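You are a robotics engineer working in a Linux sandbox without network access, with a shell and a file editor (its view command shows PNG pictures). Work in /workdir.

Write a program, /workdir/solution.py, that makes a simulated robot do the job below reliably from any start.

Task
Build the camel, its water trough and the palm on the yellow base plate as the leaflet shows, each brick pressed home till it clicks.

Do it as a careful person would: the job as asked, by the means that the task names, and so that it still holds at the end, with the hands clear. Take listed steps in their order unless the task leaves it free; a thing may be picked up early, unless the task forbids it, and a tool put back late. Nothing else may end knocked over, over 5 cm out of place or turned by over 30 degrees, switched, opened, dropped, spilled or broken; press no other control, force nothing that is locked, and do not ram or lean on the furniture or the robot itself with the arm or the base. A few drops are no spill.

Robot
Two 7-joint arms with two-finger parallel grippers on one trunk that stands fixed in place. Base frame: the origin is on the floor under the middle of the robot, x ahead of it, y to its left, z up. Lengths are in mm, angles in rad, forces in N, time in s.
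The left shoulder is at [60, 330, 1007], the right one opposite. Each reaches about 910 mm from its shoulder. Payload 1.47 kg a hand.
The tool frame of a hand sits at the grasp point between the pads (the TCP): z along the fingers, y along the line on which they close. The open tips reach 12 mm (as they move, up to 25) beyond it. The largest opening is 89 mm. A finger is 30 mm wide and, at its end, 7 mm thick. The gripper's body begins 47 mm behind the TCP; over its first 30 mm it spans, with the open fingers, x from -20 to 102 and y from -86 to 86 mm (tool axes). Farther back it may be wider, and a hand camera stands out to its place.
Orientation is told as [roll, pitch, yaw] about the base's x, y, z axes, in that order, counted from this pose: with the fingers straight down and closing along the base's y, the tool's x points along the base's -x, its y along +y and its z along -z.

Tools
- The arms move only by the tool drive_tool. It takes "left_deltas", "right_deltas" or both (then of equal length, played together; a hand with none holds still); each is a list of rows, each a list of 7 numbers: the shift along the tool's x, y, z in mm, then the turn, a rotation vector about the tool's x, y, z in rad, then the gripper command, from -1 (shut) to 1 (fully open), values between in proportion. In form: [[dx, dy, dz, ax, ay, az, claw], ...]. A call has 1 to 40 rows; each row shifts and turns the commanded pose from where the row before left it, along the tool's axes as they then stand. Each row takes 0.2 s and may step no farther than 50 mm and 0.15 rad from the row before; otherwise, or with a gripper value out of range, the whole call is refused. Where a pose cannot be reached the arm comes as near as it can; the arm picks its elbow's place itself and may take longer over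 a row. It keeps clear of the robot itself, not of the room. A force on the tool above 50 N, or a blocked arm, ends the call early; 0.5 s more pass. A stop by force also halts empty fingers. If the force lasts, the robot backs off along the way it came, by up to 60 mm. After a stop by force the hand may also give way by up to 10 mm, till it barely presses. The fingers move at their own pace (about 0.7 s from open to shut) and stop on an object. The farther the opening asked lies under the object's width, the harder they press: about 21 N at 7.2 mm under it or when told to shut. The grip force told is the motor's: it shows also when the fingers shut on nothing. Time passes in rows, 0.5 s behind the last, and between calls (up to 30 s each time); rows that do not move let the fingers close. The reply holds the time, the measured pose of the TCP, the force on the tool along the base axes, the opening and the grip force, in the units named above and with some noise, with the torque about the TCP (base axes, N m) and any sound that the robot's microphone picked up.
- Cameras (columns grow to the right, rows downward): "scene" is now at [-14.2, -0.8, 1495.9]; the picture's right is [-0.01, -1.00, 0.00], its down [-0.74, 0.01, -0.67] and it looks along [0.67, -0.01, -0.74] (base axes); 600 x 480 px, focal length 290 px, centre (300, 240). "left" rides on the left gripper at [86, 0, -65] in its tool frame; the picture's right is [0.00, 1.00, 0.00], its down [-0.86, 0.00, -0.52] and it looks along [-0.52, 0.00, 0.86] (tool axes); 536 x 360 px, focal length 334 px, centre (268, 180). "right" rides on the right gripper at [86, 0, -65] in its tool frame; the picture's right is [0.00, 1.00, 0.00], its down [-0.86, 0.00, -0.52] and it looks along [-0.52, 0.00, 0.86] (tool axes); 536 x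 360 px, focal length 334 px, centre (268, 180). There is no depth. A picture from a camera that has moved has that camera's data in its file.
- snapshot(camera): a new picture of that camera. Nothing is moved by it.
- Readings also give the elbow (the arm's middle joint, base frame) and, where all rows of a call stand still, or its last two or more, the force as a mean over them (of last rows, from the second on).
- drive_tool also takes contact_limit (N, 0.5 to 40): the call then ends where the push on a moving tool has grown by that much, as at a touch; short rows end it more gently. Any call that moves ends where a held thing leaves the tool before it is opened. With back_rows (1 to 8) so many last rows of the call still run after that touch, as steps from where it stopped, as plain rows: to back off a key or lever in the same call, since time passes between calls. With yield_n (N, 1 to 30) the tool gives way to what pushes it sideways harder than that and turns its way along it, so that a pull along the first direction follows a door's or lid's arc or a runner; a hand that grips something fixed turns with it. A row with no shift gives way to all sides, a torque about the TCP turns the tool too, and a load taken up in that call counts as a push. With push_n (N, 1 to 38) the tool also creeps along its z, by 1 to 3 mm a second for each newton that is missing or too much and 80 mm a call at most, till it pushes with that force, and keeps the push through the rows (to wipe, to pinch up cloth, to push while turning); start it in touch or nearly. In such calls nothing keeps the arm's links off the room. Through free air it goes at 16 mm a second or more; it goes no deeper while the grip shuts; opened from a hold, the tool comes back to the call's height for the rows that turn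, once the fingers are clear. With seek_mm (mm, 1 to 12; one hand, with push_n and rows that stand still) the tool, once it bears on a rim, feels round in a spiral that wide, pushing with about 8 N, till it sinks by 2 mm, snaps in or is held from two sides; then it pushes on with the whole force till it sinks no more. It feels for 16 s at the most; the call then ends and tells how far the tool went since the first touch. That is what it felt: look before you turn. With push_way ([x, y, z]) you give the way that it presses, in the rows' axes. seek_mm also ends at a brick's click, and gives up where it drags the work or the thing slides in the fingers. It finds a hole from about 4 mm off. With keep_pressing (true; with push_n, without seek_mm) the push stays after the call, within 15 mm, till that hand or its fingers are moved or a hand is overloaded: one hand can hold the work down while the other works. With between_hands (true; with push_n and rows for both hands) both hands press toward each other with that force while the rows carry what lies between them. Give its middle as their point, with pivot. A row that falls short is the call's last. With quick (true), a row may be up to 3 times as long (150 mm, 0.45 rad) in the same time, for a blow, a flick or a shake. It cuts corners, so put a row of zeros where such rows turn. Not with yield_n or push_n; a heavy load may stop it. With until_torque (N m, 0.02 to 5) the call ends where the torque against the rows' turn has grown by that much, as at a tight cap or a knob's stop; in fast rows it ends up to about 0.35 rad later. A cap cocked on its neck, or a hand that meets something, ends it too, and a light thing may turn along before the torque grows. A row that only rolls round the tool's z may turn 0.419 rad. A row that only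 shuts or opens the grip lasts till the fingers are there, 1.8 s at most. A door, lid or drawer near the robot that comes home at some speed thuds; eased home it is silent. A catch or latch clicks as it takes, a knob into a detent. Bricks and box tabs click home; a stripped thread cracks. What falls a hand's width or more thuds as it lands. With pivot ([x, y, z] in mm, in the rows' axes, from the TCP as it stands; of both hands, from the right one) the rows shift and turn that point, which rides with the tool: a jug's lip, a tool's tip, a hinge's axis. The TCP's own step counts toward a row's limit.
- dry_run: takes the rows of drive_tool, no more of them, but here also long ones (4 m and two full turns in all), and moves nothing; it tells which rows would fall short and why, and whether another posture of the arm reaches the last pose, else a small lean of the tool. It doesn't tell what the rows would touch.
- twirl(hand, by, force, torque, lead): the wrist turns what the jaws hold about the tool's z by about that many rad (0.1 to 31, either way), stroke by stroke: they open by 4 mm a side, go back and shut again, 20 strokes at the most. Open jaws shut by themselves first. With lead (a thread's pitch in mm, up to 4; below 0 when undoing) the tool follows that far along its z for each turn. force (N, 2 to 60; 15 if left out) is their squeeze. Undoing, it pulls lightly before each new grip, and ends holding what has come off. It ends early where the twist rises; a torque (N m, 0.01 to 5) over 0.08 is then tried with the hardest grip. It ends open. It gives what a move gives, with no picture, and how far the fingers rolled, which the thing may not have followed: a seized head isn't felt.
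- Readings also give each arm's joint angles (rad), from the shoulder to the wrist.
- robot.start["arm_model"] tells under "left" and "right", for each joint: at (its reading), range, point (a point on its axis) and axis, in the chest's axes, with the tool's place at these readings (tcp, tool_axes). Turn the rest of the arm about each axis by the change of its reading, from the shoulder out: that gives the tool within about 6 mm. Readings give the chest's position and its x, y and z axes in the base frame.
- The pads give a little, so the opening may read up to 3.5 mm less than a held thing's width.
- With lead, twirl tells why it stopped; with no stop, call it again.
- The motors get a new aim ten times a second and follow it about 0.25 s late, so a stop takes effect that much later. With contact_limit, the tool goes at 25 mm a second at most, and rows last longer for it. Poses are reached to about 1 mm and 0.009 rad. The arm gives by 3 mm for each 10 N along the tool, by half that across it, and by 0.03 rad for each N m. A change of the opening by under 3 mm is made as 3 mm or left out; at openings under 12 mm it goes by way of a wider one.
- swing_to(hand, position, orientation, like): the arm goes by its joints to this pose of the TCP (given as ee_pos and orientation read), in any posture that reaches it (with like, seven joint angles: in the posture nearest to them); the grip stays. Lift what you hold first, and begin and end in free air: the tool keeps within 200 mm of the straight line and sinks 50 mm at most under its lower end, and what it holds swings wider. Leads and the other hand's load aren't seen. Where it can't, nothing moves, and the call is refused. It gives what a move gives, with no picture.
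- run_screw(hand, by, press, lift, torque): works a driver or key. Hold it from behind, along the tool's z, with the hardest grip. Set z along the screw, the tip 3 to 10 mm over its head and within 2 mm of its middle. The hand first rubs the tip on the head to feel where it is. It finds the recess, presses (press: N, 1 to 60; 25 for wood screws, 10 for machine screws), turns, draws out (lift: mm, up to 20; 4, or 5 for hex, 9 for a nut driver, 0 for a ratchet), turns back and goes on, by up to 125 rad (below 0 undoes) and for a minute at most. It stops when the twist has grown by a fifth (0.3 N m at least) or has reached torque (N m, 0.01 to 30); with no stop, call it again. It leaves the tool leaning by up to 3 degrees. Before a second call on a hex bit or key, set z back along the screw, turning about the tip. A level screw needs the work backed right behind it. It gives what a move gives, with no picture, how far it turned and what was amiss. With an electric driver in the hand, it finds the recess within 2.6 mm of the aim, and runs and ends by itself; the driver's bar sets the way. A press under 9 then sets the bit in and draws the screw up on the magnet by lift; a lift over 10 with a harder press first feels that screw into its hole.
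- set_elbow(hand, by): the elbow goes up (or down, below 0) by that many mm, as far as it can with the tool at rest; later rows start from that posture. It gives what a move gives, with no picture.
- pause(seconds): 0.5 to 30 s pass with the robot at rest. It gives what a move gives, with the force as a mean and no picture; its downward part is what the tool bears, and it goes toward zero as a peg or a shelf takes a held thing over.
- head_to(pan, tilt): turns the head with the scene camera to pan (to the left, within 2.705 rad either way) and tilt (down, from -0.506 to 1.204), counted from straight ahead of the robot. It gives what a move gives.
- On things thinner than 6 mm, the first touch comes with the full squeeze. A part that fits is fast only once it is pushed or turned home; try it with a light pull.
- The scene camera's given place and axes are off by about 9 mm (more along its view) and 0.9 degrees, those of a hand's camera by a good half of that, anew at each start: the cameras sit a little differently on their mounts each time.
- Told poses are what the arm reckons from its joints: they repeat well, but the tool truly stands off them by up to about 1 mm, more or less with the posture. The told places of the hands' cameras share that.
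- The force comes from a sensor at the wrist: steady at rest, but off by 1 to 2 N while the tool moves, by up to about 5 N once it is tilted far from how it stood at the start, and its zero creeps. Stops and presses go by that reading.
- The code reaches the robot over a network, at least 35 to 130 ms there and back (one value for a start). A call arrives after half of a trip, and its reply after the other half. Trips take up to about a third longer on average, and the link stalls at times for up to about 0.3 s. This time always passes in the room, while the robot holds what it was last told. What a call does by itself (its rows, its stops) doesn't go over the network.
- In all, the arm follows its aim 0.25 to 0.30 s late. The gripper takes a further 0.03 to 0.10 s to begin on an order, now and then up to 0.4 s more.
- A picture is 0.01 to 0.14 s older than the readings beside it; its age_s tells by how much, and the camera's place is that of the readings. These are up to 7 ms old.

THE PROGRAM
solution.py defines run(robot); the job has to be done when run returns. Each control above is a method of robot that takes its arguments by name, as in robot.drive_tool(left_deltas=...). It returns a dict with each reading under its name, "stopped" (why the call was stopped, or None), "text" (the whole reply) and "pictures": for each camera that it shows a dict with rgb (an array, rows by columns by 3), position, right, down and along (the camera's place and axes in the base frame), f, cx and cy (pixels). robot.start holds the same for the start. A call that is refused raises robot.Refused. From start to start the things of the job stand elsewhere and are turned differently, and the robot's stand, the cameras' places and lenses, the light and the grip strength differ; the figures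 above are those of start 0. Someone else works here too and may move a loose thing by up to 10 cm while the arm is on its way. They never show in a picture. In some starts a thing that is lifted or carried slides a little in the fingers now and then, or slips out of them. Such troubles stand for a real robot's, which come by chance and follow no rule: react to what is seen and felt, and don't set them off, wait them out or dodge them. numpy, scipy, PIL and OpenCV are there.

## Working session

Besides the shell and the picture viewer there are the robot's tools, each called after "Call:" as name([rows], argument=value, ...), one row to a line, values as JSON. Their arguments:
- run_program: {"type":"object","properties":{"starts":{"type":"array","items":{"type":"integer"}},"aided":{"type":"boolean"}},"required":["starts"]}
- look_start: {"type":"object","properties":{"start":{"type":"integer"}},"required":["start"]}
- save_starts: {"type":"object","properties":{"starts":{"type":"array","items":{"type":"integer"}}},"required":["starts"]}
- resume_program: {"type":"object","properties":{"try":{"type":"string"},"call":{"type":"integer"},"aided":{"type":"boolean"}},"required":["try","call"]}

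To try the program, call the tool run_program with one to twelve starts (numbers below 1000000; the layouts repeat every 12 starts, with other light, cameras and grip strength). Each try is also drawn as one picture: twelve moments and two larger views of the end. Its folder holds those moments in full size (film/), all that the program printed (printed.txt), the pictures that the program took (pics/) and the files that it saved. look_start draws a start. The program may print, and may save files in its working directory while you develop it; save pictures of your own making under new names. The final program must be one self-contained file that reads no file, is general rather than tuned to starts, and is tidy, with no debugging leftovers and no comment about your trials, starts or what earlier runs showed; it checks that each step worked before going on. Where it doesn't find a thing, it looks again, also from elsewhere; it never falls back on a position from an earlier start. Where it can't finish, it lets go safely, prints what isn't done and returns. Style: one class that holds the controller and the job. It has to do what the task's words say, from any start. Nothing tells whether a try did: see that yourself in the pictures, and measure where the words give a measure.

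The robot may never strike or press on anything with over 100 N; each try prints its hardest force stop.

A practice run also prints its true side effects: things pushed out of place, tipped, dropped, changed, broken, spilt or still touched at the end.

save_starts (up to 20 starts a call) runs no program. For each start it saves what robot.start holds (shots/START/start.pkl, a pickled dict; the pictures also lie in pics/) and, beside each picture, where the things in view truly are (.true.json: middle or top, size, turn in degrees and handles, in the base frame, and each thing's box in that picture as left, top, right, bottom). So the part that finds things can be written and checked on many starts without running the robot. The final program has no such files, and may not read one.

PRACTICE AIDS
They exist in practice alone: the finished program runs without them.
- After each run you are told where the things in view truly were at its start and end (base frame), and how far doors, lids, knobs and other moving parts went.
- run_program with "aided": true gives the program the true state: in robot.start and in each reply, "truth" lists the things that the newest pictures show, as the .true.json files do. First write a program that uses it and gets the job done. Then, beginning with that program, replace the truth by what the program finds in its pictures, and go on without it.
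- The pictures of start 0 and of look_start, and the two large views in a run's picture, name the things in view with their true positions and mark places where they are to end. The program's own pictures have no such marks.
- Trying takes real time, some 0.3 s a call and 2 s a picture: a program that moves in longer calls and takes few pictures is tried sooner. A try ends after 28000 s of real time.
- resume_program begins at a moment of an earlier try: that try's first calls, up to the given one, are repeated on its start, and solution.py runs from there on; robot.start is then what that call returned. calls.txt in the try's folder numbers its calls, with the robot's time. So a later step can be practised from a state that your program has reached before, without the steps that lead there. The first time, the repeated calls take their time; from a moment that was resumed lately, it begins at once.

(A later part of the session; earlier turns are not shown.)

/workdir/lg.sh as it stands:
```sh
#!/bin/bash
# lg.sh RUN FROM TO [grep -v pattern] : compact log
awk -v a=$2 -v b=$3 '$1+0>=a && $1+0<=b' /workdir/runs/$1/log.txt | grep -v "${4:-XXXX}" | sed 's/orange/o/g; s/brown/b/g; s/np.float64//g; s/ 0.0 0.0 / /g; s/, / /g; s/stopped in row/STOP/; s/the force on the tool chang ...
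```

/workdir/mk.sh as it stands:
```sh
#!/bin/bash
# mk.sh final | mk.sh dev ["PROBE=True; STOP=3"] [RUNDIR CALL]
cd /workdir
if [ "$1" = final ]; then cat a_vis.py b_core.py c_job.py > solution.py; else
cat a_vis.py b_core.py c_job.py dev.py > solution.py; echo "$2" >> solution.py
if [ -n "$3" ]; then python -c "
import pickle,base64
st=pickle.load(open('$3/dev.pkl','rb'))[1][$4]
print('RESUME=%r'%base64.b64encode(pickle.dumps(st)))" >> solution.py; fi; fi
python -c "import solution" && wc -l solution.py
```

```bash
cd /workdir && cat c_job.py
```

```text
    # ------------------------------------------------------------ taking and putting down

    def forget(self, brick):
        self.loose = [other for other in self.loose if other is not brick]

    def clearance(self, hand, pose, width, brick=None):
        """The room that the open hand and the wrist have at a grip and on the way in; negative out of reach."""
        if not (self.reaches(hand, pose) and self.reaches(hand, pose @ BACK)):
            return -1.0
        wrist = pose[:3, 3] - 247 * pose[:3, 2]
        inward = np.cross(pose[:3, 2], np.cross(self.shoulder[hand] - wrist, pose[:3, 2]))
        knuckle = wrist + 76 * inward / norm(inward) + 55 * np.vstack([np.eye(3), -np.eye(3)])
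        points = hand_points(width + SPARE)
        points = np.vstack([apply(pose, points), apply(pose @ BACK, points), knuckle])
        return self.room(points, brick) if points[:, 2].min() > self.table + 0.8 else -1.0

    def pick(self, hand, brick, grip, hold):
        """Takes a loose brick after a close look at it; true if it is in the hand."""
        width, wanted = width_in(hold, brick.shape), copy(brick)
        for _ in range(3):
            planned = brick.place
            if not self.travel(hand, planned @ grip @ BACK, width + SPARE):
                return False
            doubt(brick)
            self.read_table(self.look(hand))
            if not any(brick is other for other in self.loose):
                if self.lacks(wanted):
                    self.hunt(wanted, [planned[:3, 3]])
                return False
            if name(brick) != name(wanted) or self.clearance(hand, brick.place @ grip, width, brick) < 1.5:
                return False
            if apart(planned, brick.place) < 5 and norm(turn_of(inv(planned) @ brick.place)) < 0.15:
                break
        pose = brick.place @ grip
        self.forget(brick)
        self.move(hand, pose @ flat(0, 0, -32))
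        if not self.move(hand, pose, contact_limit=5):
            brick.hold = hold.copy()
            brick.hold[::2, 3] = (inv(self.pose(hand)) @ brick.place)[::2, 3]
            self.set_opening(hand, 0)
            if self.grips(hand, width):
                self.held = brick
            else:
                self.set_opening(hand, max(width, self.reading[hand + "_width"]) + SPARE)
        self.move(hand, raised(self.pose(hand), 4), step=4)
        self.move(hand, pose @ BACK, step=20)
        if self.held is None:
            self.read_table(self.look(hand))
        return self.held is not None

    def let_go(self, hand):
        """Opens the hand a little and draws it back; gives the brick, with its place."""
        brick, self.held = self.held, None
        brick.place = self.pose(hand) @ brick.hold
        self.set_opening(hand, min(width_in(brick.hold, brick.shape) + SPARE, WIDE))
        goal = self.pose(hand) @ BACK
        for _ in range(2):
            if not self.move(hand, goal, step=15):
                break
        return brick

    def let_down(self):
        """Lowers what may still be in the hand straight down until it touches, lets go, and looks for the brick."""
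        hand, brick, self.held = self.active, self.held, None
        pose = self.pose(hand)
        if self.call("pause", seconds=0.5)[hand + "_width"] > 5:
            self.move(hand, raised(pose, self.table + tip(0) - pose[2, 3]), step=5, contact_limit=2.5)
            self.set_opening(hand, min(self.reading[hand + "_width"] + SPARE, WIDE))
        self.withdraw(hand, 45)
        self.hunt(brick, [(pose @ brick.hold)[:3, 3]])

    def free_place(self, hand, brick, hold):
        """The nearest place to set a brick down from which it can be taken straight to the model."""
        spots = apply(self.front, [(x, y, 0) for x in range(45, 300, 15) for y in range(-520, 521, 15)])
        spots = [spot for spot in spots if self.reaches(hand, tool(spot + 30 * UP, 0), 25)]
        others = [(*part, 0) for part in self.screens(brick)] + [("plate", place, 25) for place in self.plate_way()]
        number = max(number for number, step in enumerate(STEPS) if name(step) == name(brick))
        lying, width = setting_down(hold, brick.shape), width_in(hold, brick.shape)
        upright = lying[2, 2] > 0.99 and hold[2, 2] < -0.8
        turns, edge = ((0, 45, -45, 90, -90, 135, -135, 180), 22) if upright else ((0, 45, -45), 50)
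        for margin, spot in product((26, 16), sorted(spots, key=lambda spot: norm(spot - brick.place[:3, 3]))):
            if any(gap(spot[None] + UP, shape, place) < margin + extra + 16 for shape, place, extra in others):
                continue
            yaw = yaw_of(brick.place) if upright else self.bearing(hand, flat(*spot))
            for level in turned(flat(*spot, yaw), turns):
                points, pose = body_points(brick.shape, level @ lying), level @ lying @ inv(hold)
                moved = SimpleNamespace(shape=brick.shape, place=level)
                if (self.reaches(hand, pose) and self.on_table(points, edge).all()
                        and all(gap(points, shape, place) > margin + extra for shape, place, extra in others)
                        and self.clearance(hand, pose, width, brick) > 6
                        and any(way.cost < 20 for way in self.ways(moved, number, brick, self.site))):
                    return level @ lying
        return None

    def put_down(self):
        """Sets the held brick down on a free place; one that had toppled is tilted so far that it rights itself."""
        hand, brick = self.active, self.held
        for _ in range(4):
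            place = self.free_place(hand, brick, brick.hold)
            if place is None or not self.travel(hand, place @ inv(brick.hold) @ BACK):
                break
            view = self.look(hand)
            self.fit_hold(view)
            self.read_table(view)
            pose = place @ inv(brick.hold)
            if self.room(apply(pose, self.outline(hand))) < 5:
                continue
            self.move(hand, raised(pose, 10), step=15, contact_limit=5)
            self.move(hand, raised(pose, -4), step=2, contact_limit=2.5)
            if self.pose(hand)[2, 3] < pose[2, 3] + 6:
                self.let_go(hand)
                face = resting_face(place)
                if (place @ FACES[face])[2, 2] < 0.99:
                    return self.hunt(brick, [place[:3, 3]])
                brick.place, brick.fallen = settled(brick.shape, brick.place, self.table), face > 0
                return self.loose.append(brick)
            self.withdraw(hand, 45)
        return self.let_down()

    def shift(self, brick):
        """Moves a brick to a free place, turning it towards upright; false if no hand can take it."""
        grips = moving_grips(brick.shape, brick.place)
        if resting_face(brick.place):
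            grips.sort(key=lambda grip: -round(setting_down(grip[1], brick.shape)[2, 2], 2))
        options = ((hand, grip, hold)
                   for least, (grip, hold), hand in product((4, 1.8), grips, self.nearest_hands(brick.place))
                   if self.clearance(hand, brick.place @ grip, width_in(hold, brick.shape), brick) > least)
        for hand, grip, hold in islice(options, 40):
            if self.free_place(hand, brick, hold) is not None:
                if self.pick(hand, brick, grip, hold):
                    self.put_down()
                return True
        return False

    def nearest_hands(self, place):
        return sorted(HANDS, key=lambda hand: norm(place[:3, 3] - self.shoulder[hand]))

    # ------------------------------------------------------------ the working place

    def can_press(self, hand, pose):
        return self.reaches(hand, pose) and gap(apply(pose, hand_points(50)), "leaflet", self.leaflet) > 5

    def workable(self, plate):
        """Whether both hands can press home all bricks that are left with the plate there."""
        return self.on_table(body_points("plate", plate), 5).all() and all(
            any(self.can_press(hand, plate @ pose) for pose in pressing_poses(number))
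            for hand in HANDS for number in range(len(self.built) - 1, len(STEPS)))

    def plate_way(self, site=None):
        """The plate's poses on the straight way from where it is to the working place."""
        site = self.site if site is None else site
        start = np.r_[self.plate[:2, 3], self.table, yaw_of(self.plate)]
        way = np.r_[site[:2, 3] - start[:2], 0, wrapped(yaw_of(site) - start[3])]
        count = int(max(norm(way[:2]), 110 * abs(way[3])) / 8) + 1
        return [flat(*(start + share * way)) for share in np.linspace(0, 1, count + 1)[1:]]

    def blockers(self, site):
        way = self.plate_way(site)
        points = {id(brick): body_points(brick.shape, brick.place) for brick in self.loose}
        return [brick for brick in self.loose if gap(points[id(brick)], "plate", site) < 16
                or min(gap(points[id(brick)], "plate", place) for place in way) < 6]

    def choose_site(self):
        """A working place near the table's edge, between the shoulders, with few bricks in the way."""
        middle = np.mean([self.shoulder[hand][1] for hand in HANDS]) - self.front[1, 3]
        sites = [self.front @ flat(x, middle + y, 0, side * np.pi / 2) for side in (-1, 1)
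                 for x, y in product((85, 100, 70, 55), (15, 30, 0, 45, -15))]
        sites = [site for site in sites if abs(wrapped(yaw_of(site) - yaw_of(self.plate))) < 2 and self.workable(site)]
        if not sites:
            raise RuntimeError("there is no place for the plate that both hands reach")
        return min(sites, key=lambda site: len(self.blockers(site)))

    def plate_grips(self):
        """Tool poses on the plate to slide it by, with the width they grip: its own edges, or a brick on it."""
        width, grips = 2 * MODELS["plate"].half[1], []
        for pitch, along, yaw in product((0, 20, -20, 40), (0, 40, -40, 80, -80, 96, -96), (0, np.pi)):
            pose = flat(along, 0, 0, yaw) @ frame(turn=(0, -np.radians(pitch), 0)) @ DOWN @ flat(0, 0, -tip(width))
            grips.append((raised(pose, 1 + 15 * abs(pose[2, 0])), width, width + 18))
        for number, step in enumerate(STEPS[:len(self.built) - 1]):
            for pose in pressing_poses(number):
                width = width_in(inv(pose) @ step.place, step.shape)
                grips.append((pose, width, width + SPARE))
        return [(grip, width, opening) for grip, width, opening in grips
                if all(gap(apply(grip, hand_points(opening)), *part) > 2 for part in self.built)]

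    def bring_plate(self):
        """Slides the plate, with all that is on it, to the working place."""
        for (grip, width, opening), hand in product(self.plate_grips(), HANDS):
            poses = [place @ grip for place in [self.plate] + self.plate_way()]
            points = hand_points(opening)
            if all(self.reaches(hand, pose) and self.room(apply(pose, points), model=False) > 3 for pose in poses):
                break
        else:
            raise RuntimeError("no hand can take the plate")
        planned = self.plate
        if not self.travel(hand, planned @ grip @ BACK, opening):
            return
        view = self.look(hand)
        if not self.fit_model(view):
            self.read_table(self.find_model(hand))
            return
        self.read_table(view)
        if self.blockers(self.site):
            return
        pose = flat(*self.plate[:2, 3], self.table, yaw_of(self.plate)) @ grip
        self.move(hand, raised(pose, 25))
        if not self.move(hand, pose, contact_limit=5) or self.pose(hand)[2, 3] < pose[2, 3] + 2:
            self.set_opening(hand, 0)
            if self.grips(hand, width):
                way = [raised(place @ grip, 2.5) for place in [self.plate] + self.plate_way()]
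                self.drive(hand, way + [self.site @ grip], contact_limit=10)
                self.plate = self.pose(hand) @ inv(grip)
            self.set_opening(hand, opening)
        self.withdraw(hand, 45)
        if not self.fit_model(self.look(hand)):
            self.find_model(hand)

    # ------------------------------------------------------------ building

    def ways(self, brick, number, but=None, plate=None):
        """The ways to take a loose brick and press it home in one go, each with a cost."""
        step, plate = STEPS[number], self.plate if plate is None else plate
        for hand, (rank, pose), turn in product(HANDS, enumerate(pressing_poses(number)), symmetries(step.shape)):
            seat = step.place @ turn
            grip = inv(seat) @ pose
            if self.can_press(hand, plate @ pose):
                room = self.clearance(hand, brick.place @ grip, width_in(inv(grip), step.shape), but or brick)
                if room > 2:
                    roll = self.split(hand, brick.place @ grip)[3] - self.split(hand, plate @ pose)[3]
                    yield SimpleNamespace(hand=hand, brick=brick, grip=grip, seat=seat,
                                          cost=6 * rank + 4 * max(7 - room, 0) + 2 * abs(roll))

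    def sits_well(self, hand, way):
        """Whether the brick, as it now sits in the hand, can still be pressed home."""
        slid = self.held.hold @ way.grip
        pose = way.seat @ inv(self.held.hold)
        points = apply(pose, hand_points(width_in(self.held.hold, self.held.shape) + SPARE))
        return (norm(turn_of(slid)) < 0.06 and abs(slid[0, 3]) < 3.5 and self.held.hold[2, 3] < 37
                and self.reaches(hand, self.plate @ pose) and min(gap(points, *part) for part in self.built) > 1.2)

    def line_up(self, hand, way):
        """Brings the held brick near its studs and sees both at once; false if that can't be done as things stand.

        The longest brick would hide the whole plate, so it is kept to the side for that.
        """
        top = max(place[2, 3] for _, place in self.built) + HEIGHT + STUD_HEIGHT - way.seat[2, 3]
        height = max(top + 12, 18) if apart(self.pose(hand), self.plate @ way.seat) > 55 else 18
        aside = -45 * np.sign(self.plate[0, 1]) if self.held.shape == "2x8" else 0
        for _ in range(6):
            goal = self.plate @ flat(2.5, aside, height) @ way.seat @ inv(self.held.hold)
            if apart(goal, self.pose(hand)) > 8:
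                if not self.travel(hand, goal):
                    return False
            elif self.move(hand, goal, contact_limit=5):
                self.withdraw(hand, 30)
            view = self.look(hand)
            if not self.fit_hold(view):
                return False
            if not self.fit_model(view):
                self.read_table(self.find_model(hand))
                height = max(top + 12, 18)
                continue
            if not self.sits_well(hand, way):
                return False
            miss = inv(self.plate @ flat(2.5, aside, 18) @ way.seat) @ view.tool @ self.held.hold
            if norm(miss[:2, 3]) < 1.5 and abs(miss[2, 3]) < 4:
                return True
            height = 18
        return False

    def push(self, hand, goal, limit):
        """Presses down from where the hand is until a click or a force.

        The soft arm slides outward and tilts under load, so each stroke makes up for both.
        Gives the click, how far the brick sank, and its last height over the goal.
        """
        start, rest, levels, joints = self.aim[hand], self.force(hand) * (1, 1, 0), [], self.joints
        bearing = self.bearing(hand, goal)
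        slant = -np.array([0.35 * np.cos(bearing), 0.35 * np.sin(bearing), 1])
        shift, tilt, force = np.zeros(3), np.zeros(3), self.force(hand) - rest
        for _ in range(16):
            shift += np.clip(0.8 * (limit - force[2]), 1.5, 3) * slant + 0.25 * force * (1, 1, 0)
            tilt -= 0.6 * turn_of(self.pose(hand) @ inv(goal)) * (1, 1, 0)
            stopped = self.drive(hand, [frame(start[:3, 3] + shift, tilt) @ frame(turn=turn_of(start))])
            force, level = self.force(hand) - rest, self.pose(hand)[2, 3] - goal[2, 3]
            if force[2] > 2:
                levels.append(level)
            sunk = levels[0] - level if levels else 0.0
            if stopped or self.joints > joints or force[2] > limit or (self.held and force[2] > 13 and sunk < 0.25):
                break
        self.drive(hand, [flat(*(self.pose(hand) - goal)[:3, 3]) @ goal])
        return SimpleNamespace(clicked=self.joints > joints, sunk=sunk, level=level)

    def press(self, hand, goal):
        """Steers the held brick onto its studs and presses; None if it meets something on the way."""
        foot, shift, rest = (0, 0, self.held.hold[2, 3]), np.zeros(3), self.force(hand)[2]
        if apart(self.pose(hand), goal) > 8 and self.move(hand, raised(goal, 16), step=12, contact_limit=5):
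            return None
        for height in (11, 8.4, 7.1, 5.8, 4.5, 3.2, 1.9):
            self.drive(hand, [flat(*shift) @ raised(goal, height)])
            push, miss = self.force(hand)[2] - rest, apply(self.pose(hand), foot) - apply(goal, foot)
            if miss[2] > 7 and push > 3:
                return None
            if miss[2] < 5.5 and push > 1.2:
                break
            shift -= (0.5 if height > 8 else 0.3) * miss * (1, 1, 0)
        return self.push(hand, goal, 18)

    def hangs_on(self, hand, way):
        """Whether the model has come up with the lifted brick, which then is part way on its studs."""
        view, fits = self.look(hand), []
        self.fit_hold(view)
        lifted = view.tool @ self.held.hold
        for pose in (self.plate, lifted @ inv(raised(way.seat, 3))):
            pose = refine(view, self.built, pose, (2, 2, 2, 0.02, 0.02, 0.02), self.carried())
            fits.append((quality(view, self.built, pose, self.carried()), (inv(pose @ way.seat) @ lifted)[2, 3]))
        score, height = max(fits)
        return score > 0.4 and height < 6

    def seat_brick(self, hand, way):
        """Presses the held brick onto its studs; true once it holds on to them, if only part of the way.

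        The picture tells least about the brick's distance from the camera. Where the brick comes to
        rest on top of the studs, the height of that touch tells the rest.
        """
        nearer = 0.6
        for nudge in ((0, 0), (0, 0), (-0.4, 0), (0.4, 0), (0, 0.5), (0, -0.5)):
            if not self.line_up(hand, way):
                return False
            sight = (86, 0, -50) - self.held.hold[:3, 3]
            sight /= norm(sight)
            goal = self.plate @ flat(*nudge, 0) @ way.seat @ inv(flat(*nearer * sight) @ self.held.hold)
            result = self.press(hand, goal)
            if result is not None:
                if result.clicked or result.sunk > 0.5 or self.held.shape == "2x8":
                    return True
                nearer = np.clip(nearer + (result.level - STUD_HEIGHT) / sight[2], -1, 2)
            resting = self.pose(hand)
            self.withdraw(hand, 7)
            if self.hangs_on(hand, way):
                self.move(hand, resting, step=3, contact_limit=3)
                return True
        return False

    def standing_proud(self, hand, brick, seat):
        """Finds a brick that was let go on the model; gives how high it stands over its seat, or None."""
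        view = self.look(hand)
        if not self.fit_model(view, [(brick.shape, self.plate @ seat)]):
            self.find_model(hand)
            return None
        parts, seat, screens = [(brick.shape, SAME)], self.plate @ seat, self.model_parts()
        fits = [refine(view, parts, raised(seat, height), (play, play, 1.5, 0.015, 0.015, play / 50), screens)
                for height, play in ((0, 0.05), (0, 1), (4, 1))]
        scores = [quality(view, parts, pose, screens) for pose in fits]
        if max(scores) < 0.4:
            return None
        brick.place = fits[np.argmax(scores)]
        return min(apply(inv(seat) @ pose, MODELS[brick.shape].studs)[:, 2].max() - HEIGHT
                   for pose, score in zip(fits, scores) if score > max(scores) - 0.04)

    def press_from_above(self, hand, pose):
        """Presses on a brick's studs with the fingers together, until a click or a firm force."""
        goal = self.plate @ pose
        self.move(hand, raised(goal, 15), NARROW)
        self.move(hand, goal, step=3, contact_limit=3)
        self.push(hand, goal, 35)
        self.move(hand, raised(goal, 26), step=15)

    def press_again(self):
        """A joint has popped: presses on the uncovered bricks, newest first, until it has clicked home."""
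        count = len(self.built) - 1
        for number in reversed(range(count)):
            step = STEPS[number]
            for shift, pose, hand in product((0, -6, 6), pressing_poses(number), HANDS):
                pose = on_studs(step, pose, shift)
                points = apply(raised(pose, 2), hand_points(NARROW))
                if (self.joints < count and self.reaches(hand, self.plate @ pose)
                        and all(gap(points, *part) > 1.5 for part in self.built)):
                    if self.travel(hand, self.plate @ raised(pose, 26), NARROW) and self.fit_model(self.look(hand)):
                        self.press_from_above(hand, pose)
                    break
        if self.joints < count:
            print("All bricks were pressed firmly again, but one click is still missing.")
        self.joints = count

    def fit_brick(self, hand, way):
        """Builds the held brick in; true once it has clicked and is seen to be home."""
        if not self.seat_brick(hand, way):
            return False
        brick, count, pose = self.let_go(hand), len(self.built), way.seat @ way.grip
        for tries_left in (2, 1, 0):
            proud = self.standing_proud(hand, brick, way.seat)
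            if proud is None:
                self.travel(hand, self.plate @ pose @ BACK)
            elif proud < 1.5 and (self.joints >= count or not tries_left):
                self.joints = min(self.joints, count)
                return True
            elif tries_left == 2 or tries_left and proud < 3.3:
                self.press_from_above(hand, on_studs(STEPS[count - 1], pose))
        if self.joints >= count:
            raise RuntimeError(f"the {name(brick)} has clicked but doesn't sit right")
        brick.fallen = True
        self.loose.append(brick)
        return False

    def build_step(self):
        """Builds the next brick in, or else brings it or what is in its way to a better place."""
        number = len(self.built) - 1
        step = STEPS[number]
        bricks = [brick for brick in self.loose if name(brick) == name(step)]
        ways = [way for brick in bricks if not brick.fallen for way in self.ways(brick, number)]
        if ways:
            way = min(ways, key=lambda way: way.cost + 8 * (way.hand != self.active)
                      + apart(way.brick.place, self.plate) / 20)
            if self.pick(way.hand, way.brick, way.grip, inv(way.grip)) and self.fit_brick(way.hand, way):
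                self.built.append((step.shape, step.place))
            return
        neighbours = [other for other, brick in product(self.loose, bricks) if other is not brick
                      and gap(body_points(brick.shape, brick.place), other.shape, other.place) < 22]
        if not any(self.shift(brick) for brick in bricks + neighbours):
            self.loose = [brick for brick in self.loose if name(brick) != name(step)]
            self.hunt(step)

    def advance(self):
        """Does the next thing that brings the job on."""
        if self.held is not None:
            return self.put_down()
        for step in STEPS[len(self.built) - 1:]:
            if self.lacks(step) and self.searches[name(step)] < 4:
                self.hunt(step)
                if any(brick.fallen for brick in self.loose):
                    break
        self.site = self.plate if self.workable(self.plate) else self.choose_site()
        fallen = [brick for brick in self.loose if brick.fallen]
        if any(self.shift(brick) for brick in fallen + self.blockers(self.site)):
            return None
        if self.site is not self.plate:
            return self.bring_plate()
        if self.joints < len(self.built) - 1:
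            return self.press_again()
        return self.build_step()

    def attempt(self, action):
        """Runs an action; if a brick slips out meanwhile, it is looked for."""
        try:
            action()
        except InterruptedError as trouble:
            print(f"Looking again, because {trouble}.")
            self.let_down()

    def inspect(self):
        """Sees from above that each uncovered brick is still in its place."""
        view = self.find_model(self.active or "right")
        parts = self.model_parts()
        for step, part in zip(STEPS, parts[1:]):
            values = agreement(view, [part], SAME, [other for other in parts if other is not part])
            if len(values) > 70 and values.mean() < 0.3:
                raise RuntimeError(f"the {name(step)} has left its place")

    def build(self):
        self.explore()
        for count, step in enumerate(STEPS, 1):
            for _ in range(20):
                if len(self.built) == count:
                    self.attempt(self.advance)
            if len(self.built) == count:
                raise RuntimeError(f"the {name(step)} can't be put in place")
        if self.joints < len(STEPS):
            self.press_again()
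        self.inspect()

    def run(self):
        try:
            self.build()
            print("The camel, its trough and the palm are built.")
        except (RuntimeError, self.robot.Refused) as trouble:
            left = ", ".join(name(step) for step in STEPS[len(self.built) - 1:])
            print(f"Not finished, because {trouble}. Bricks not built in: {left or 'none'}.")
        finally:
            if self.held is not None:
                self.attempt(self.put_down)
            if self.active is not None:
                self.park(self.active)


def run(robot):
    CamelBuilder(robot).run()
```

```bash
cd /workdir && cat dev.py; cat t36.py; cat sm.py
```

```text
# ================================================================ DEV WRAPPER
import pickle, time, traceback, base64, builtins, warnings
from copy import deepcopy
warnings.filterwarnings("ignore", message="Gimbal")
np.set_printoptions(precision=2, suppress=True, linewidth=220)
LOG = []
def pr(T): return str(np.r_[T[:3, 3], np.degrees(Rotation.from_matrix(T[:3, :3]).as_euler('xyz'))].round(2).tolist()).replace(',', '')
def fmt(a):
    if isinstance(a, np.ndarray) and a.shape == (4, 4): return pr(a)
    if isinstance(a, SimpleNamespace):
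        if hasattr(a, 'grip'): return 'way(%s %s grip%s cost %.0f)' % (a.hand, fmt(a.brick), pr(a.grip), a.cost)
        if hasattr(a, 'colour'): return '<%s %s %s%s>' % (a.colour, a.shape, pr(a.place), ' FALLEN' * getattr(a, 'fallen', 0))
        if hasattr(a, 'clicked'): return '%s sunk %.1f level %.1f' % (a.clicked, a.sunk, a.level)
        return '<view>'
    if isinstance(a, float): return '%.2f' % a
    if isinstance(a, (list, tuple)): return '(' + ' '.join(fmt(x) for x in a) + ')'
    return str(a)[:100]
class Proxy:
    def __init__(s, robot): s.r, s.n, s.start, s.Refused, s.t, s.depth = robot, 0, robot.start, robot.Refused, robot.start['clock'], 0; s.f = open('log.txt', 'w'); s.ctx = None; s.truth = None
    def log(s, *a): s.f.write('%4d %6.1f %s%s\n' % (s.n, s.t, ' ' * s.depth, ' '.join(str(x) for x in a))); s.f.flush()
    def __getattr__(s, k):
        def call(**kw):
            r = getattr(s.r, k)(**kw); s.n += 1; s.t = r.get('clock', s.t)
            if k != 'drive_tool' and r.get('heard'): s.log('HEARD', k, r['heard'])
            if r.get('truth'): s.truth = r['truth']
            if k == 'swing_to': s.log('SWING', kw['hand'], r[kw['hand'] + '_joint angles'], r['text'][-150:].replace('\n', ' '))
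            if k == 'drive_tool':
                h = 'left' if 'left_deltas' in kw else 'right'; extra = ''
                if s.ctx is not None:
                    P = frame(r[h + '_ee_pos'], Rotation.from_euler('xyz', r[h + '_orientation']).as_rotvec()) @ frame(turn=(0, np.pi, 0))
                    extra = 'REL' + pr(inv(s.ctx) @ P)
                if extra or r['stopped'] or r.get('heard') or VERBOSE or 'out of reach' in r['text']:
                    s.log('.', h[0], len(kw[h + '_deltas']), extra or r[h + '_ee_pos'], 'F', r[h + '_force'], 'M', r[h + '_moment'], 'w', r[h + '_width'], 'g', r[h + '_gripper_force'], r.get('heard', ''), (r['stopped'] or '')[:90], 'OUT OF REACH' * ('out of reach' in r['text']))
            return r
        return call
VERBOSE = False
KEEP = 'mount table front half_width plate site leaflet built loose active held opening joints searches'.split()
def room_plate(s, p): return gap(np.r_[p[:2, 3], s.table + 3][None], 'plate', s.plate)
class Dev(CamelBuilder):
    shots = []; states = {}; drops = Counter()
    def watch(s):
        if time.process_time() > CPU: raise RuntimeError('dev cpu limit')
    def clearance(s, *a): s.watch(); return super().clearance(*a)
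    def call(s, *a, **k): s.watch(); return super().call(*a, **k)
    def state(s): return deepcopy({k: getattr(s, k) for k in KEEP})
    def look(s, hand):
        v = super().look(hand); s.shots.append((s.robot.n, hand, v.tool, s.reading[hand + '_width'], s.state(), s.robot.truth)); s.robot.log('LOOK', hand, pr(v.tool), 'J', np.array(s.reading[hand + '_joint angles']), np.array(s.reading[hand + '_elbow']).round()); return v
    def fit_model(s, view, *a):
        ok = super().fit_model(view, *a); s.robot.log('model', ok, pr(s.plate), 'q %.2f' % quality(view, s.built, s.plate, s.screens() + s.carried())); return ok
    def fit_hold(s, view):
        old = s.held.hold; ok = super().fit_hold(view); s.robot.log('hold', ok, s.held.hold[:3, 3], 'change', pr(s.held.hold @ inv(old)), 'q %.2f' % quality(view, [(s.held.shape, SAME)], view.tool @ s.held.hold)); return ok
    def read_table(s, view):
        old = {id(b): (name(b), b) for b in s.loose}; t = time.time(); super().read_table(view)
        new = [fmt(b) for b in s.loose if id(b) not in old or old[id(b)][0] != name(b)]; gone = [fmt(b) for n, b in old.values() if not any(b is o for o in s.loose)]
        if new or gone or time.time() - t > 2: s.robot.log('table', len(s.loose), 'new', new, 'gone', gone, '%.1fs' % (time.time() - t))
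    def press(s, hand, goal):
        s.robot.ctx = goal
        try: r = super().press(hand, goal)
        finally: s.robot.ctx = None
        if r and r.clicked and PROBE:
            keep = s.plate, s.held.hold; seat = inv(s.plate) @ goal @ s.held.hold; v = s.look(hand); s.fit_hold(v); s.fit_model(v)
            s.robot.log('PROBE', hand, 'tool-frame bias', pr(s.held.hold @ inv(s.plate @ seat) @ v.tool), 'seat-frame', pr(inv(s.plate @ seat) @ v.tool @ s.held.hold))
        return r
    def press_from_above(s, hand, pose):
        s.robot.ctx = s.plate @ pose; j = s.joints
        try: super().press_from_above(hand, pose); return s.joints > j
        finally: s.robot.ctx = None
    def drive(s, hand, poses, opening=None, **options):
        if s.held is not None and DROP and len(poses) > 3 and not options and s.rng.random() < DROP and s.drops[name(s.held), len(s.built)] < 1 and len(s.built) not in NODROP:
            near = [i for i, p in enumerate(poses) if room_plate(s, p @ s.held.hold) < 25]
            i = s.rng.choice(near) if near and s.rng.random() < 0.75 else s.rng.integers(len(poses))
            p = poses[i] @ s.held.hold
            if s.on_table(p[:3, 3], 55) and p[2, 3] > s.table + 25:
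                s.drops[name(s.held), len(s.built)] += 1
                super().drive(hand, poses[:i + 1], opening); held, s.held = s.held, None
                t = s.rng.normal(0, 0.25, 3) * (s.rng.random() < 0.6)
                if s.rng.random() < 0.3 and s.room(apply(raised(s.aim[hand], 30) @ frame(turn=(0, -1, 0)), hand_points(40))) > 10: t = np.array([0, -1.0, 0])
                super().drive(hand, [raised(s.aim[hand], 30 * k / 8 * t.any()) @ frame(turn=t * k / 8) for k in range(1, 9)])
                s.robot.log('DEVDROP', name(held), pr(s.pose(hand) @ held.hold))
                super().drive(hand, [s.aim[hand]] * 3, min(WIDE, width_in(held.hold, held.shape) + 14)); super().drive(hand, [s.aim[hand]] * 3, 0); s.held = held; s.check_hold()
        return super().drive(hand, poses, opening, **options)
    def advance(s):
        s.states[s.robot.n] = s.state(); s.robot.log('== ADVANCE step', len(s.built), name(STEPS[len(s.built) - 1]), 'cpu %.0f' % time.process_time()); s.save(); return super().advance()
    def save(s): pickle.dump((s.shots, s.states), open('dev.pkl', 'wb'))
def traced(n):
    inner = getattr(Dev, n)
    def f(s, *a, **k):
        s.robot.log('>', n, *[fmt(x) for x in a]); s.robot.depth += 1
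        try: r = inner(s, *a, **k)
        finally: s.robot.depth -= 1
        if r is not None: s.robot.log('<', n, fmt(r))
        return r
    setattr(Dev, n, f)
for n in TRACE if 'TRACE' in dir() else 'calibrate feel_table survey pick put_down shift bring_plate line_up press hangs_on standing_proud press_from_above let_down hunt seek fit_stray press_again inspect find_model spot_model choose_site let_go'.split(): 
    if hasattr(Dev, n): traced(n)
_travel = Dev.travel
def travel(s, hand, goal, opening=None):
    ok = _travel(s, hand, goal, opening)
    if not ok: s.robot.log('TRAVEL FAILED', hand, pr(goal), 'at', pr(s.pose(hand)), s.reading[hand + '_joint angles'])
    return ok
Dev.travel = travel
CPU = 900; DROP = 0; NODROP = (); PROBE = False; RESUME = None; STOP = 99
def run(robot):
    p = Proxy(robot); c = Dev(p); c.rng = np.random.default_rng(int(robot.start['pictures']['scene']['rgb'].sum()))
    if RESUME:
        for k, v in pickle.loads(base64.b64decode(RESUME)).items(): setattr(c, k, v)
        c.explore = lambda: None
    adv = c.advance
    def advance():
        if len(c.built) > STOP: raise RuntimeError('dev stop')
        adv()
    c.advance = advance
    try: c.run()
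    except Exception: p.log(traceback.format_exc()); print(traceback.format_exc()[-200:])
    c.save(); print('built', len(c.built) - 1, 'calls', p.n, 'clock', p.t, 'cpu %.0f' % time.process_time())
from dbg import *
import inspect as I
def scene(run):
    f=sorted(f for f in glob.glob(f'runs/{run}/pics/*_scene.png') if '/000_' not in f)[0]
    p=json.load(open(f[:-3]+'json')); p['rgb']=cv2.imread(f)[:,:,::-1].copy()
    c=CamelBuilder(Fake); c.robot=SimpleNamespace(head_to=lambda **k:{},snapshot=lambda camera:{'pictures':{'scene':p}})
    return c.scan_scene()
if __name__=='__main__':
    ims=[];lab=[]
    for run in sorted(glob.glob('runs/01[4-9]_start*')+glob.glob('runs/02*_start*')):
        run=run[5:]
        try: v,pl=scene(run)
        except Exception as e: print(run,'ERR',e); continue
        F,h=table_front(v,pl); print(run,pr(F),round(h),end=' | ')
        if run in sys.argv[1:]:
            im=v.rgb.astype(np.uint8).copy()
            for q in project(v,apply(F,[(0,y,0) for y in np.linspace(-h,h,40)])): cv2.circle(im,tuple(q.astype(int)),1,(255,0,255),-1)
            ims.append(im); lab.append(run)
    if ims: mont(ims,3,'tmp/m.png',1,lab)
"one line a start: what happened"
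import sys,glob,re
for f in sorted(glob.glob(f'runs/{sys.argv[1]}_start*/log.txt'),key=lambda f:int(f.split('start')[1].split('/')[0])):
    L=open(f).read().split('\n'); out=[]; step=0
    for l in L:
        w=l.split()
        if len(w)<4: continue
        if '== ADVANCE' in l and w[5].isdigit(): step=int(w[5])
        ev=None
        if '< press False' in l: ev='miss(%s,%s)'%(w[6],w[8])
        elif 'DEVDROP' in l: ev='drop@'+w[0]
        elif '> let_down' in l and 'drop' not in (out[-1][1] if out else ''): ev='LOSE@'+w[0]
        elif '< fit_stray' in l: ev='stray'+w[4][0]
        elif '< seek' in l and not out[-1][1].startswith('stray'): ev='seek'+w[4][0]
        elif ' pop' in l: ev='POP@'+w[0]
        elif '> press_again' in l: ev='AGAIN@'+w[0]
        elif '> find_model' in l: ev='find@'+w[0]
        elif '< hangs_on True' in l: ev='HANG@'+w[0]
        elif '< press_from_above' in l: ev='above'+w[4][0]
        elif '> shift' in l: ev='sh'
        elif '> put_down' in l: ev='pd'
        elif '< pick False' in l: ev='PICKF@'+w[0]
        elif '< line_up False' in l: ev='LINEF@'+w[0]
        elif '> survey' in l and step: ev='SURVEY@'+w[0]
        elif 'SWING' in l: ev='swing'
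        elif 'TRAVEL FAILED' in l: ev='TRAVELF@'+w[0]
        elif '> bring_plate' in l: ev='bring'
        elif 'Traceback' in l: ev='CRASH'
        if ev: out.append((step,ev))
    s=''; last=None
    for st,ev in out[:150]: s+=(' | %d: '%st if st!=last else ' ')+ev; last=st
    print(f.split('/')[1][4:],'t',[l for l in L if l[:4].strip().isdigit()][-1].split()[1],'step',step,s.replace('sh pd','S'))
```

```bash
cd /workdir && ./mk.sh dev "DROP=0" && time python t36.py; echo; python sm.py 018
```

```text
1859 solution.py
014_start0 [517.8  12.6 740.    0.    0.    0. ] 594 | 014_start1 [500.3  -9.8 740.    0.    0.   -0.6] 596 | 014_start2 [497.7   0.3 740.    0.    0.   -0.1] 596 | 014_start3 [521.9  16.3 740.    0.    0.    0.1] 602 | 014_start4 [510.1  21.3 740.    0.    0.    0. ] 594 | 014_start6 [496.8  10.1 740.    0.    0.    0. ] 596 | 014_start7 [507.1  -8.1 740.    0.    0.   -0.5] 600 | 014_start8 [492.4   7.9 740.    0.    0.    0. ] 586 | 015_start2 [497.7   0.3 740.    0.    0.   -0.1] 596 | 015_start5 [528.6 -15.7 740.    0.    0.   -0.6] 600 | 015_start6 [496.7  10.  740.    0.    0.    0. ] 596 | 015_start9 [528.3   0.8 740.    0.    0.    0. ] 600 | 016_start0 [517.8  12.6 740.    0.    0.    0. ] 594 | 016_start1 [500.8  -8.8 740.    0.    0.   -0.6] 598 | 016_start10 [535.4  -0.1 740.    0.    0.    0. ] 612 | 016_start2 [497.7   0.3 740.    0.    0.   -0.1] 596 | 016_start3 [523.   14.4 740.    0.    0.    0.5] 604 | 016_start5 [528.3 -15.7 740.    0.    0.   -0.5] 600 | 016_start6 [497.   10.1 740.    0.    0.    0. ] 596 | 016_start9 [528.6  -1.  740.    0.    0.    0.1] 602 | 017_start0 [517.8  12.6 740.    0.    0.    0. ] 594 | 017_start10 [535.4  -0.1 740.    0.    0.    0. ] 612 | 017_start2 [497.5   0.2 740.    0.    0.   -0. ] 596 | 017_start5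 [528.  -17.2 740.    0.    0.   -0.6] 598 | 017_start6 [496.8   9.9 740.    0.    0.    0. ] 596 | 018_start12 [508.8  -5.  740.    0.    0.    0.9] 590 | 018_start13 [494.   -7.9 740.    0.    0.    0. ] 598 | 018_start14 [498.  -10.7 740.    0.    0.   -0.1] 602 | 018_start15 [506.7   5.3 740.    0.    0.   -0.1] 592 | 018_start16 [507.7  11.7 740.    0.    0.    0.2] 600 | 018_start17 [507.1   6.2 740.    0.    0.    0. ] 598 | 018_start18 [501.3   1.7 740.    0.    0.    0. ] 592 | 018_start19 [513.1  -0.7 740.    0.    0.   -0. ] 602 | 018_start20 [484.2 -20.8 740.    0.    0.   -0.9] 594 | 018_start21 [519.3  11.2 740.    0.    0.    0. ] 594 | 018_start22 [520.4  -7.6 740.    0.    0.   -0.9] 598 | 018_start23 [508.8  15.9 740.    0.    0.   -1. ] 590 | 
start12 t 972.0 step 20  | 0: swing | 1: S bring | 6: miss(0.1,3.6) aboveT | 9: S miss(2.8,0.7) aboveT | 11: swing | 12: S | 19: S | 20: find@738
start13 t 1258.3 step 20  | 0: swing | 1: find@62 SURVEY@65 strayF strayF strayF SURVEY@101 seekT S bring LOSE@151 find@153 strayT S | 6: miss(2.8,2.0) aboveT | 8: miss(0.1,4.0) miss(0.0,4.3) miss(0.0,4.1) miss(0.0,4.5) | 12: S | 17: S | 18: miss(0.0,4.4) | 20: find@898
start14 t 1945.9 step 5  | 0: swing | 1: S bring PICKF@100 | 5: LOSE@227 find@229 seekT pd LOSE@275 find@279 strayT find@297 SURVEY@306 strayF strayF strayF SURVEY@343 find@353 SURVEY@362 strayF strayF strayF SURVEY@399 strayT S POP@427 find@444 strayT sh PICKF@472 find@472 SURVEY@481 strayF strayF SURVEY@509 AGAIN@519 find@531 strayT PICKF@549 S LOSE@581 find@585 strayT S LOSE@635 find@639 seekT find@654 seekT PICKF@667 find@670 strayT PICKF@682 S LOSE@714 find@718 seekT bring miss(0.0,-14.8) HANG@771 sh S sh S sh S
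start15 t 1594.6 step 20  | 0: swing | 1: find@59 SURVEY@62 strayT sh PICKF@92 find@92 SURVEY@95 strayF SURVEY@119 find@129 SURVEY@132 swing strayF strayF strayT sh PICKF@178 find@178 SURVEY@181 strayF strayF strayF SURVEY@217 bring | 5: find@360 seekT PICKF@366 | 6: miss(0.8,3.0) aboveT | 9: S miss(3.0,-0.1) aboveT | 12: S miss(0.1,4.2) | 13: LINEF@680 pd miss(3.1,0.6) aboveT | 19: sh swing pd | 20: find@944
start16 t 1009.7 step 20  | 1: find@58 SURVEY@61 swing SURVEY@72 S bring | 6: miss(0.2,3.8) aboveT | 9: S | 12: S | 13: miss(2.8,1.1) aboveT | 16: swing | 17: S | 20: S find@780
start17 t 1101.7 step 20  | 0: swing | 1: find@59 SURVEY@62 bring | 2: miss(0.2,3.4) | 6: LINEF@260 pd pd find@301 miss(0.6,3.0) aboveT | 7: bring | 11: swing | 17: S | 18: S | 19: S | 20: find@813
start18 t 991.5 step 20  | 0: swing | 1: bring | 6: miss(0.6,3.2) aboveT | 7: miss(0.0,4.7) miss(0.0,4.1) | 9: POP@374 | 17: S | 19: sh swing pd | 20: find@728
start19 t 1088.5 step 20  | 0: swing | 1: find@62 SURVEY@65 S bring | 4: PICKF@193 | 6: miss(0.2,3.4) aboveT | 9: miss(2.7,0.2) aboveT | 12: S | 13: LINEF@504 pd LINEF@525 pd LINEF@546 pd | 16: swing | 18: S | 19: S | 20: find@814
start20 t 1069.3 step 20  | 0: swing swing | 1: S bring | 6: miss(0.4,3.3) aboveT | 7: PICKF@282 | 9: S | 10: miss(0.0,4.9) | 12: S find@474 seekT | 13: LINEF@528 pd | 18: S | 19: S | 20: find@794
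start21 t 1182.4 step 20  | 0: swing | 1: S bring | 6: miss(0.2,4.3) aboveT | 9: S | 11: swing LOSE@419 find@421 strayT S find@456 seekT | 13: miss(0.0,4.5) | 17: S | 18: LOSE@715 find@717 strayT S find@744 swing seekT | 19: S | 20: miss(0.1,4.2) find@866
start22 t 1249.4 step 20  | 0: swing | 1: find@62 SURVEY@65 strayT sh PICKF@95 find@95 SURVEY@98 strayF strayF strayF SURVEY@134 bring | 6: miss(0.0,4.6) aboveT | 9: S LINEF@432 pd miss(2.5,0.6) aboveT | 11: S | 12: S | 17: S | 19: S miss(0.1,4.4) | 20: miss(0.2,4.7) find@893
start23 t 1097.0 step 20  | 0: swing | 1: S S bring | 6: miss(0.6,3.4) aboveT | 7: miss(0.0,4.6) | 9: S PICKF@383 miss(3.1,0.2) aboveT | 11: swing | 12: S | 17: S | 18: miss(0.0,4.2) | 19: S | 20: find@807
real	0m8.043s
user	0m7.835s
sys	0m0.456s
```

```bash
cd /workdir && cat dbg.py | head -70; ./lg.sh 018_start19 485 580 "^.....*  \. " 190 | head -90
```

```text
import sys,json,pickle,glob,time
exec(open('a_vis.py').read()+open('b_core.py').read()+open('c_job.py').read())
from t5 import pr,draw,mont
np.set_printoptions(precision=2,suppress=True,linewidth=200)
class Fake:
    start=pickle.load(open('shots/0/start.pkl','rb'))
_c={}
def shots(run):
    if run not in _c: _c[run]=pickle.load(open(f'runs/{run}/dev.pkl','rb'))[0]
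    return _c[run]
def picture(run,n):
    S=shots(run); k=[s[0] for s in S].index(n); hand=S[k][1]
    j=sum(s[1]==hand for s in S[:k])
    f=[f for f in sorted(glob.glob(f'runs/{run}/pics/*_{hand}.png'),key=lambda f:int(f.split('/')[-1].split('_')[0])) if '/000_' not in f][j]
    p=json.load(open(f[:-3]+'json')); p['rgb']=cv2.imread(f)[:,:,::-1].copy(); return p,S[k]
def at(run,n):
    "controller state and view just after the look with call number n"
    from copy import deepcopy
    p,(n,hand,T,w,st,truth)=picture(run,n); c=CamelBuilder(Fake)
    for k,v in deepcopy(st).items(): setattr(c,k,v)
    c.reading=dict(c.reading); c.reading[hand+'_width']=w; c.reading[hand+'_ee_pos']=T[:3,3]
    c.reading[hand+'_orientation']=Rotation.from_matrix((T@frame(turn=(0,-np.pi,0)))[:3,:3]).as_euler('xyz')
    c.robot=SimpleNamespace(snapshot=lambda camera:{'pictures':{hand:p}},pause=lambda **k:c.reading); c.active=hand
    v=c.look(hand); v.truth=truth; v.p=p; return c,v
def overlay(c,v,scale=1.5):
    it=[([(b.shape,SAME)],b.place) for b in c.loose if apart(b.place,v.camera)<450]+[(c.built,c.plate)]
    if c.held is not None: it.append(([(c.held.shape,SAME)],v.tool@c.held.hold))
    return draw(v,it,scale)
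if __name__=='__main__':
    run=sys.argv[1]; ns=eval(sys.argv[2]); sc=float(sys.argv[4]) if len(sys.argv)>4 else 1.5; ims=[]
    for n in ns:
        c,v=at(run,n); ims.append(overlay(c,v,sc) if len(sys.argv)<6 else cv2.resize(v.rgb.astype(np.uint8),None,fx=sc,fy=sc,interpolation=cv2.INTER_CUBIC))
    mont(ims,int(sys.argv[3]),'tmp/m.png',1,ns)
 489 656.4 < press True sunk 3.1 level 0.3
 489 656.4 > let_go right
 491 659.4 < let_go <o 2x2 [596.53 -1.05 824.26 0.1 -0.15 -1.16]>
 491 659.4 > standing_proud right <o 2x2 [596.53 -1.05 824.26 0.1 -0.15 -1.16]> [16.0 0.0 83.2 90.0]
 493 660.5 LOOK right [596.2 -1.9 897.6 -179.71 0.23 -91.02] J [ 0.78 0.62 -0.32 1.41 0.2 1.14 2.02] [ 221. -193. 1217.]
 493 660.5 model True [596.95 14.71 741.26 0.11 -0.05 -91.44] q 0.59
 493 660.5 < standing_proud -0.27
 493 660.5 == ADVANCE step 13 o 2x3 sloped brick cpu 85
 493 660.5 > pick right <o 2x3 sloped [566.73 -394.26 741.06 -95.96]> [-8.0 0.0 29.0 180.0 0.0 0.0] [8.0 -0.0 29.0 -180.0 0.0 0.0]
 496 665.3 LOOK right [567.9 -386.2 814.9 -179.83 0.23 -95.6] J [ 0.38 0.39 -0.52 2.06 0.28 0.75 1.36] [ 213. -297. 1260.]
 496 665.3 table 8 new [] gone [] 3.0s
 501 672.8 < pick True
 501 672.8 > line_up right way(right <o 2x3 sloped [566.85 -394.49 741.06 -95.15]> grip[-8.0 0.0 29.0 180.0 0.0 0.0] cost 0)
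 504 677.1 LOOK right [595.7 -4.5 890.3 -179.83 0.0 -91.54] J [ 0.77 0.62 -0.31 1.43 0.2 1.12 2.03] [ 222. -194. 1216.]
 504 677.1 hold True [ 6.91 0.47 28.5 ] change [-2.25 0.41 0.54 -0.06 3.88 0.21] q 0.60
 504 677.1 model True [597.05 14.6 741.23 0.06 -0.02 -91.45] q 0.70
 504 677.1 < line_up False
 504 677.1 == ADVANCE step 13 o 2x3 sloped brick cpu 87
 504 677.1 > put_down
 507 682.7 LOOK right [571.5 -400.3 814.6 -179.83 3.84 -94.97] J [ 0.3 0.41 -0.48 2.03 0.36 0.78 1.24] [ 219. -306. 1258.]
 507 682.7 hold True [ 7. 0.72 28.49] change [-0.02 0.19 0.02 -0.06 0.22 0.19] q 0.74
 509 687.1 > let_go right
 511 689.6 < let_go <o 2x3 sloped [571.29 -402.28 742.96 0.02 0.2 -94.93]>
 511 689.6 == ADVANCE step 13 o 2x3 sloped brick cpu 88
 511 689.6 > pick right <o 2x3 sloped [571.29 -402.28 741.06 -94.93]> [-8.0 0.0 29.0 180.0 0.0 0.0] [8.0 -0.0 29.0 -180.0 0.0 0.0]
 514 691.7 LOOK right [572.1 -393.9 815.5 -179.89 -0.17 -94.8] J [ 0.36 0.41 -0.51 2.04 0.28 0.76 1.34] [ 217. -298. 1258.]
 519 699.5 < pick True
 519 699.5 > line_up right way(right <o 2x3 sloped [571.41 -402.9 741.06 -95.03]> grip[-8.0 0.0 29.0 180.0 0.0 0.0] cost 0)
 522 703.7 LOOK right [597.5 -2.0 890.2 -179.83 -0.29 -91.59] J [ 0.77 0.63 -0.3 1.41 0.19 1.13 2.04] [ 224. -192. 1214.]
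 522 703.7 hold True [ 8.48 0.49 28.99] change [-0.16 0.46 0.04 -0.02 0.12 0.11] q 0.55
 522 703.7 model True [596.98 14.4 741.22 0.03 -0.01 -91.41] q 0.71
 525 706.6 LOOK right [597.2 -3.9 890.9 -179.77 0.23 -91.59] J [ 0.77 0.62 -0.3 1.42 0.2 1.12 2.03] [ 224. -194. 1215.]
 525 706.6 hold True [ 8.28 0.29 28.75] change [-2.17 -0.21 0.41 -0.01 3.95 0.01] q 0.63
 525 706.6 model True [597.14 14.39 741.1 0.04 -0.03 -91.4] q 0.70
 525 706.6 < line_up False
 525 706.6 == ADVANCE step 13 o 2x3 sloped brick cpu 92
 525 706.6 > put_down
 528 712.1 LOOK right [571.4 -399.0 814.1 -179.89 4.13 -94.92] J [ 0.29 0.41 -0.48 2.03 0.36 0.78 1.24] [ 219. -307. 1258.]
 528 712.1 hold True [ 9.15 0.89 28.63] change [1.11 0.55 -0.19 -0.06 -0.5 0.19] q 0.70
 530 716.4 > let_go right
 532 718.9 < let_go <o 2x3 sloped [570.94 -402.03 742.95 0.01 0.04 -95.22]>
 532 718.9 == ADVANCE step 13 o 2x3 sloped brick cpu 92
 532 718.9 > pick right <o 2x3 sloped [570.94 -402.03 741.06 -95.22]> [-8.0 0.0 29.0 180.0 0.0 0.0] [8.0 -0.0 29.0 -180.0 0.0 0.0]
 535 721.0 LOOK right [571.3 -393.6 814.4 179.89 0.29 -95.09] J [ 0.35 0.41 -0.5 2.04 0.29 0.76 1.33] [ 217. -299. 1258.]
 535 721.0 table 8 new [] gone [] 2.2s
 540 727.9 < pick True
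 540 727.9 > line_up right way(right <o 2x3 sloped [571.23 -401.15 741.06 -95.42]> grip[-8.0 0.0 29.0 180.0 0.0 0.0] cost 0)
 543 732.1 LOOK right [594.6 -3.8 890.7 -180.0 0.11 -91.19] J [ 0.76 0.62 -0.3 1.43 0.19 1.12 2.03] [ 223. -195. 1217.]
 543 732.1 hold True [ 8.32 0.44 28.51] change [0.1 0.41 0.05 -0.03 0.22 0.09] q 0.55
 543 732.1 model True [597.13 14.55 741.06 0.06 -0.0 -91.4] q 0.69
 546 735.1 LOOK right [596.9 -3.6 889.8 -180.0 0.11 -91.19] J [ 0.76 0.63 -0.29 1.42 0.19 1.13 2.03] [ 224. -194. 1215.]
 546 735.1 hold True [ 8.53 0.67 28.17] change [-2.1 0.19 0.44 -0.03 4.7 0.13] q 0.64
 546 735.1 model True [597.07 14.7 741.07 0.07 -0.01 -91.44] q 0.70
 546 735.1 < line_up False
 546 735.1 == ADVANCE step 13 o 2x3 sloped brick cpu 95
 546 735.1 > put_down
 549 740.7 LOOK right [571.9 -400.3 814.2 -179.89 4.87 -95.2] J [ 0.29 0.41 -0.48 2.02 0.39 0.79 1.23] [ 220. -308. 1257.]
 549 740.7 hold True [ 8.48 0.73 28.05] change [-0.02 0.04 -0.13 -0.01 -0.06 0.1] q 0.74
 551 745.0 > let_go right
 553 747.4 < let_go <o 2x3 sloped [570.38 -401.88 743.33 0.02 0.0 -95.52]>
 553 747.4 == ADVANCE step 13 o 2x3 sloped brick cpu 96
 553 747.4 > pick right <o 2x3 sloped [570.38 -401.88 741.06 -95.52]> [-8.0 0.0 29.0 180.0 0.0 0.0] [8.0 -0.0 29.0 -180.0 0.0 0.0]
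 556 749.5 LOOK right [572.1 -393.8 815.2 179.89 0.0 -95.37] J [ 0.36 0.41 -0.51 2.04 0.28 0.77 1.34] [ 218. -298. 1257.]
 561 756.0 < pick True
 561 756.0 > line_up right way(right <o 2x3 sloped [570.66 -403.56 741.06 -96.04]> grip[-8.0 0.0 29.0 180.0 0.0 0.0] cost 0)
 564 760.3 LOOK right [595.9 -4.1 889.9 -180.0 0.06 -91.48] J [ 0.77 0.62 -0.3 1.42 0.2 1.12 2.03] [ 223. -194. 1216.]
 564 760.3 hold True [ 8.08 0.57 28.76] change [0.17 0.53 0.14 -0.04 0.11 0.15] q 0.55
 564 760.3 model True [597.04 14.31 741.16 0.06 -0.05 -91.42] q 0.69
 564 760.3 < line_up True
 564 760.3 > press right [597.05 -1.14 871.93 -179.9 0.07 -91.27]
 574 769.2 < press True sunk 2.8 level 0.7
 574 769.2 > let_go right
 576 771.6 < let_go <o 2x3 sloped [594.8 -9.97 843.84 0.19 -0.11 -91.17]>
 576 771.6 > standing_proud right <o 2x3 sloped [594.8 -9.97 843.84 0.19 -0.11 -91.17]> [24.0 0.0 102.4 0.0]
 578 772.6 LOOK right [595.5 -1.7 917.2 -179.77 0.0 -91.02] J [ 0.77 0.6 -0.3 1.38 0.18 1.19 2.04] [ 220. -197. 1220.]
 578 772.6 model True [596.01 13.95 741.08 0.09 -0.07 -91.43] q 0.51
 578 772.6 < standing_proud 0.17
 578 772.6 == ADVANCE step 14 b 2x2 brick cpu 99
 578 772.6 > pick right <b 2x2 [629.43 -331.78 741.06 38.74]> [0.0 0.0 33.0 180.0 0.0 -90.0] [0.0 -0.0 33.0 180.0 0.0 -90.0]
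```

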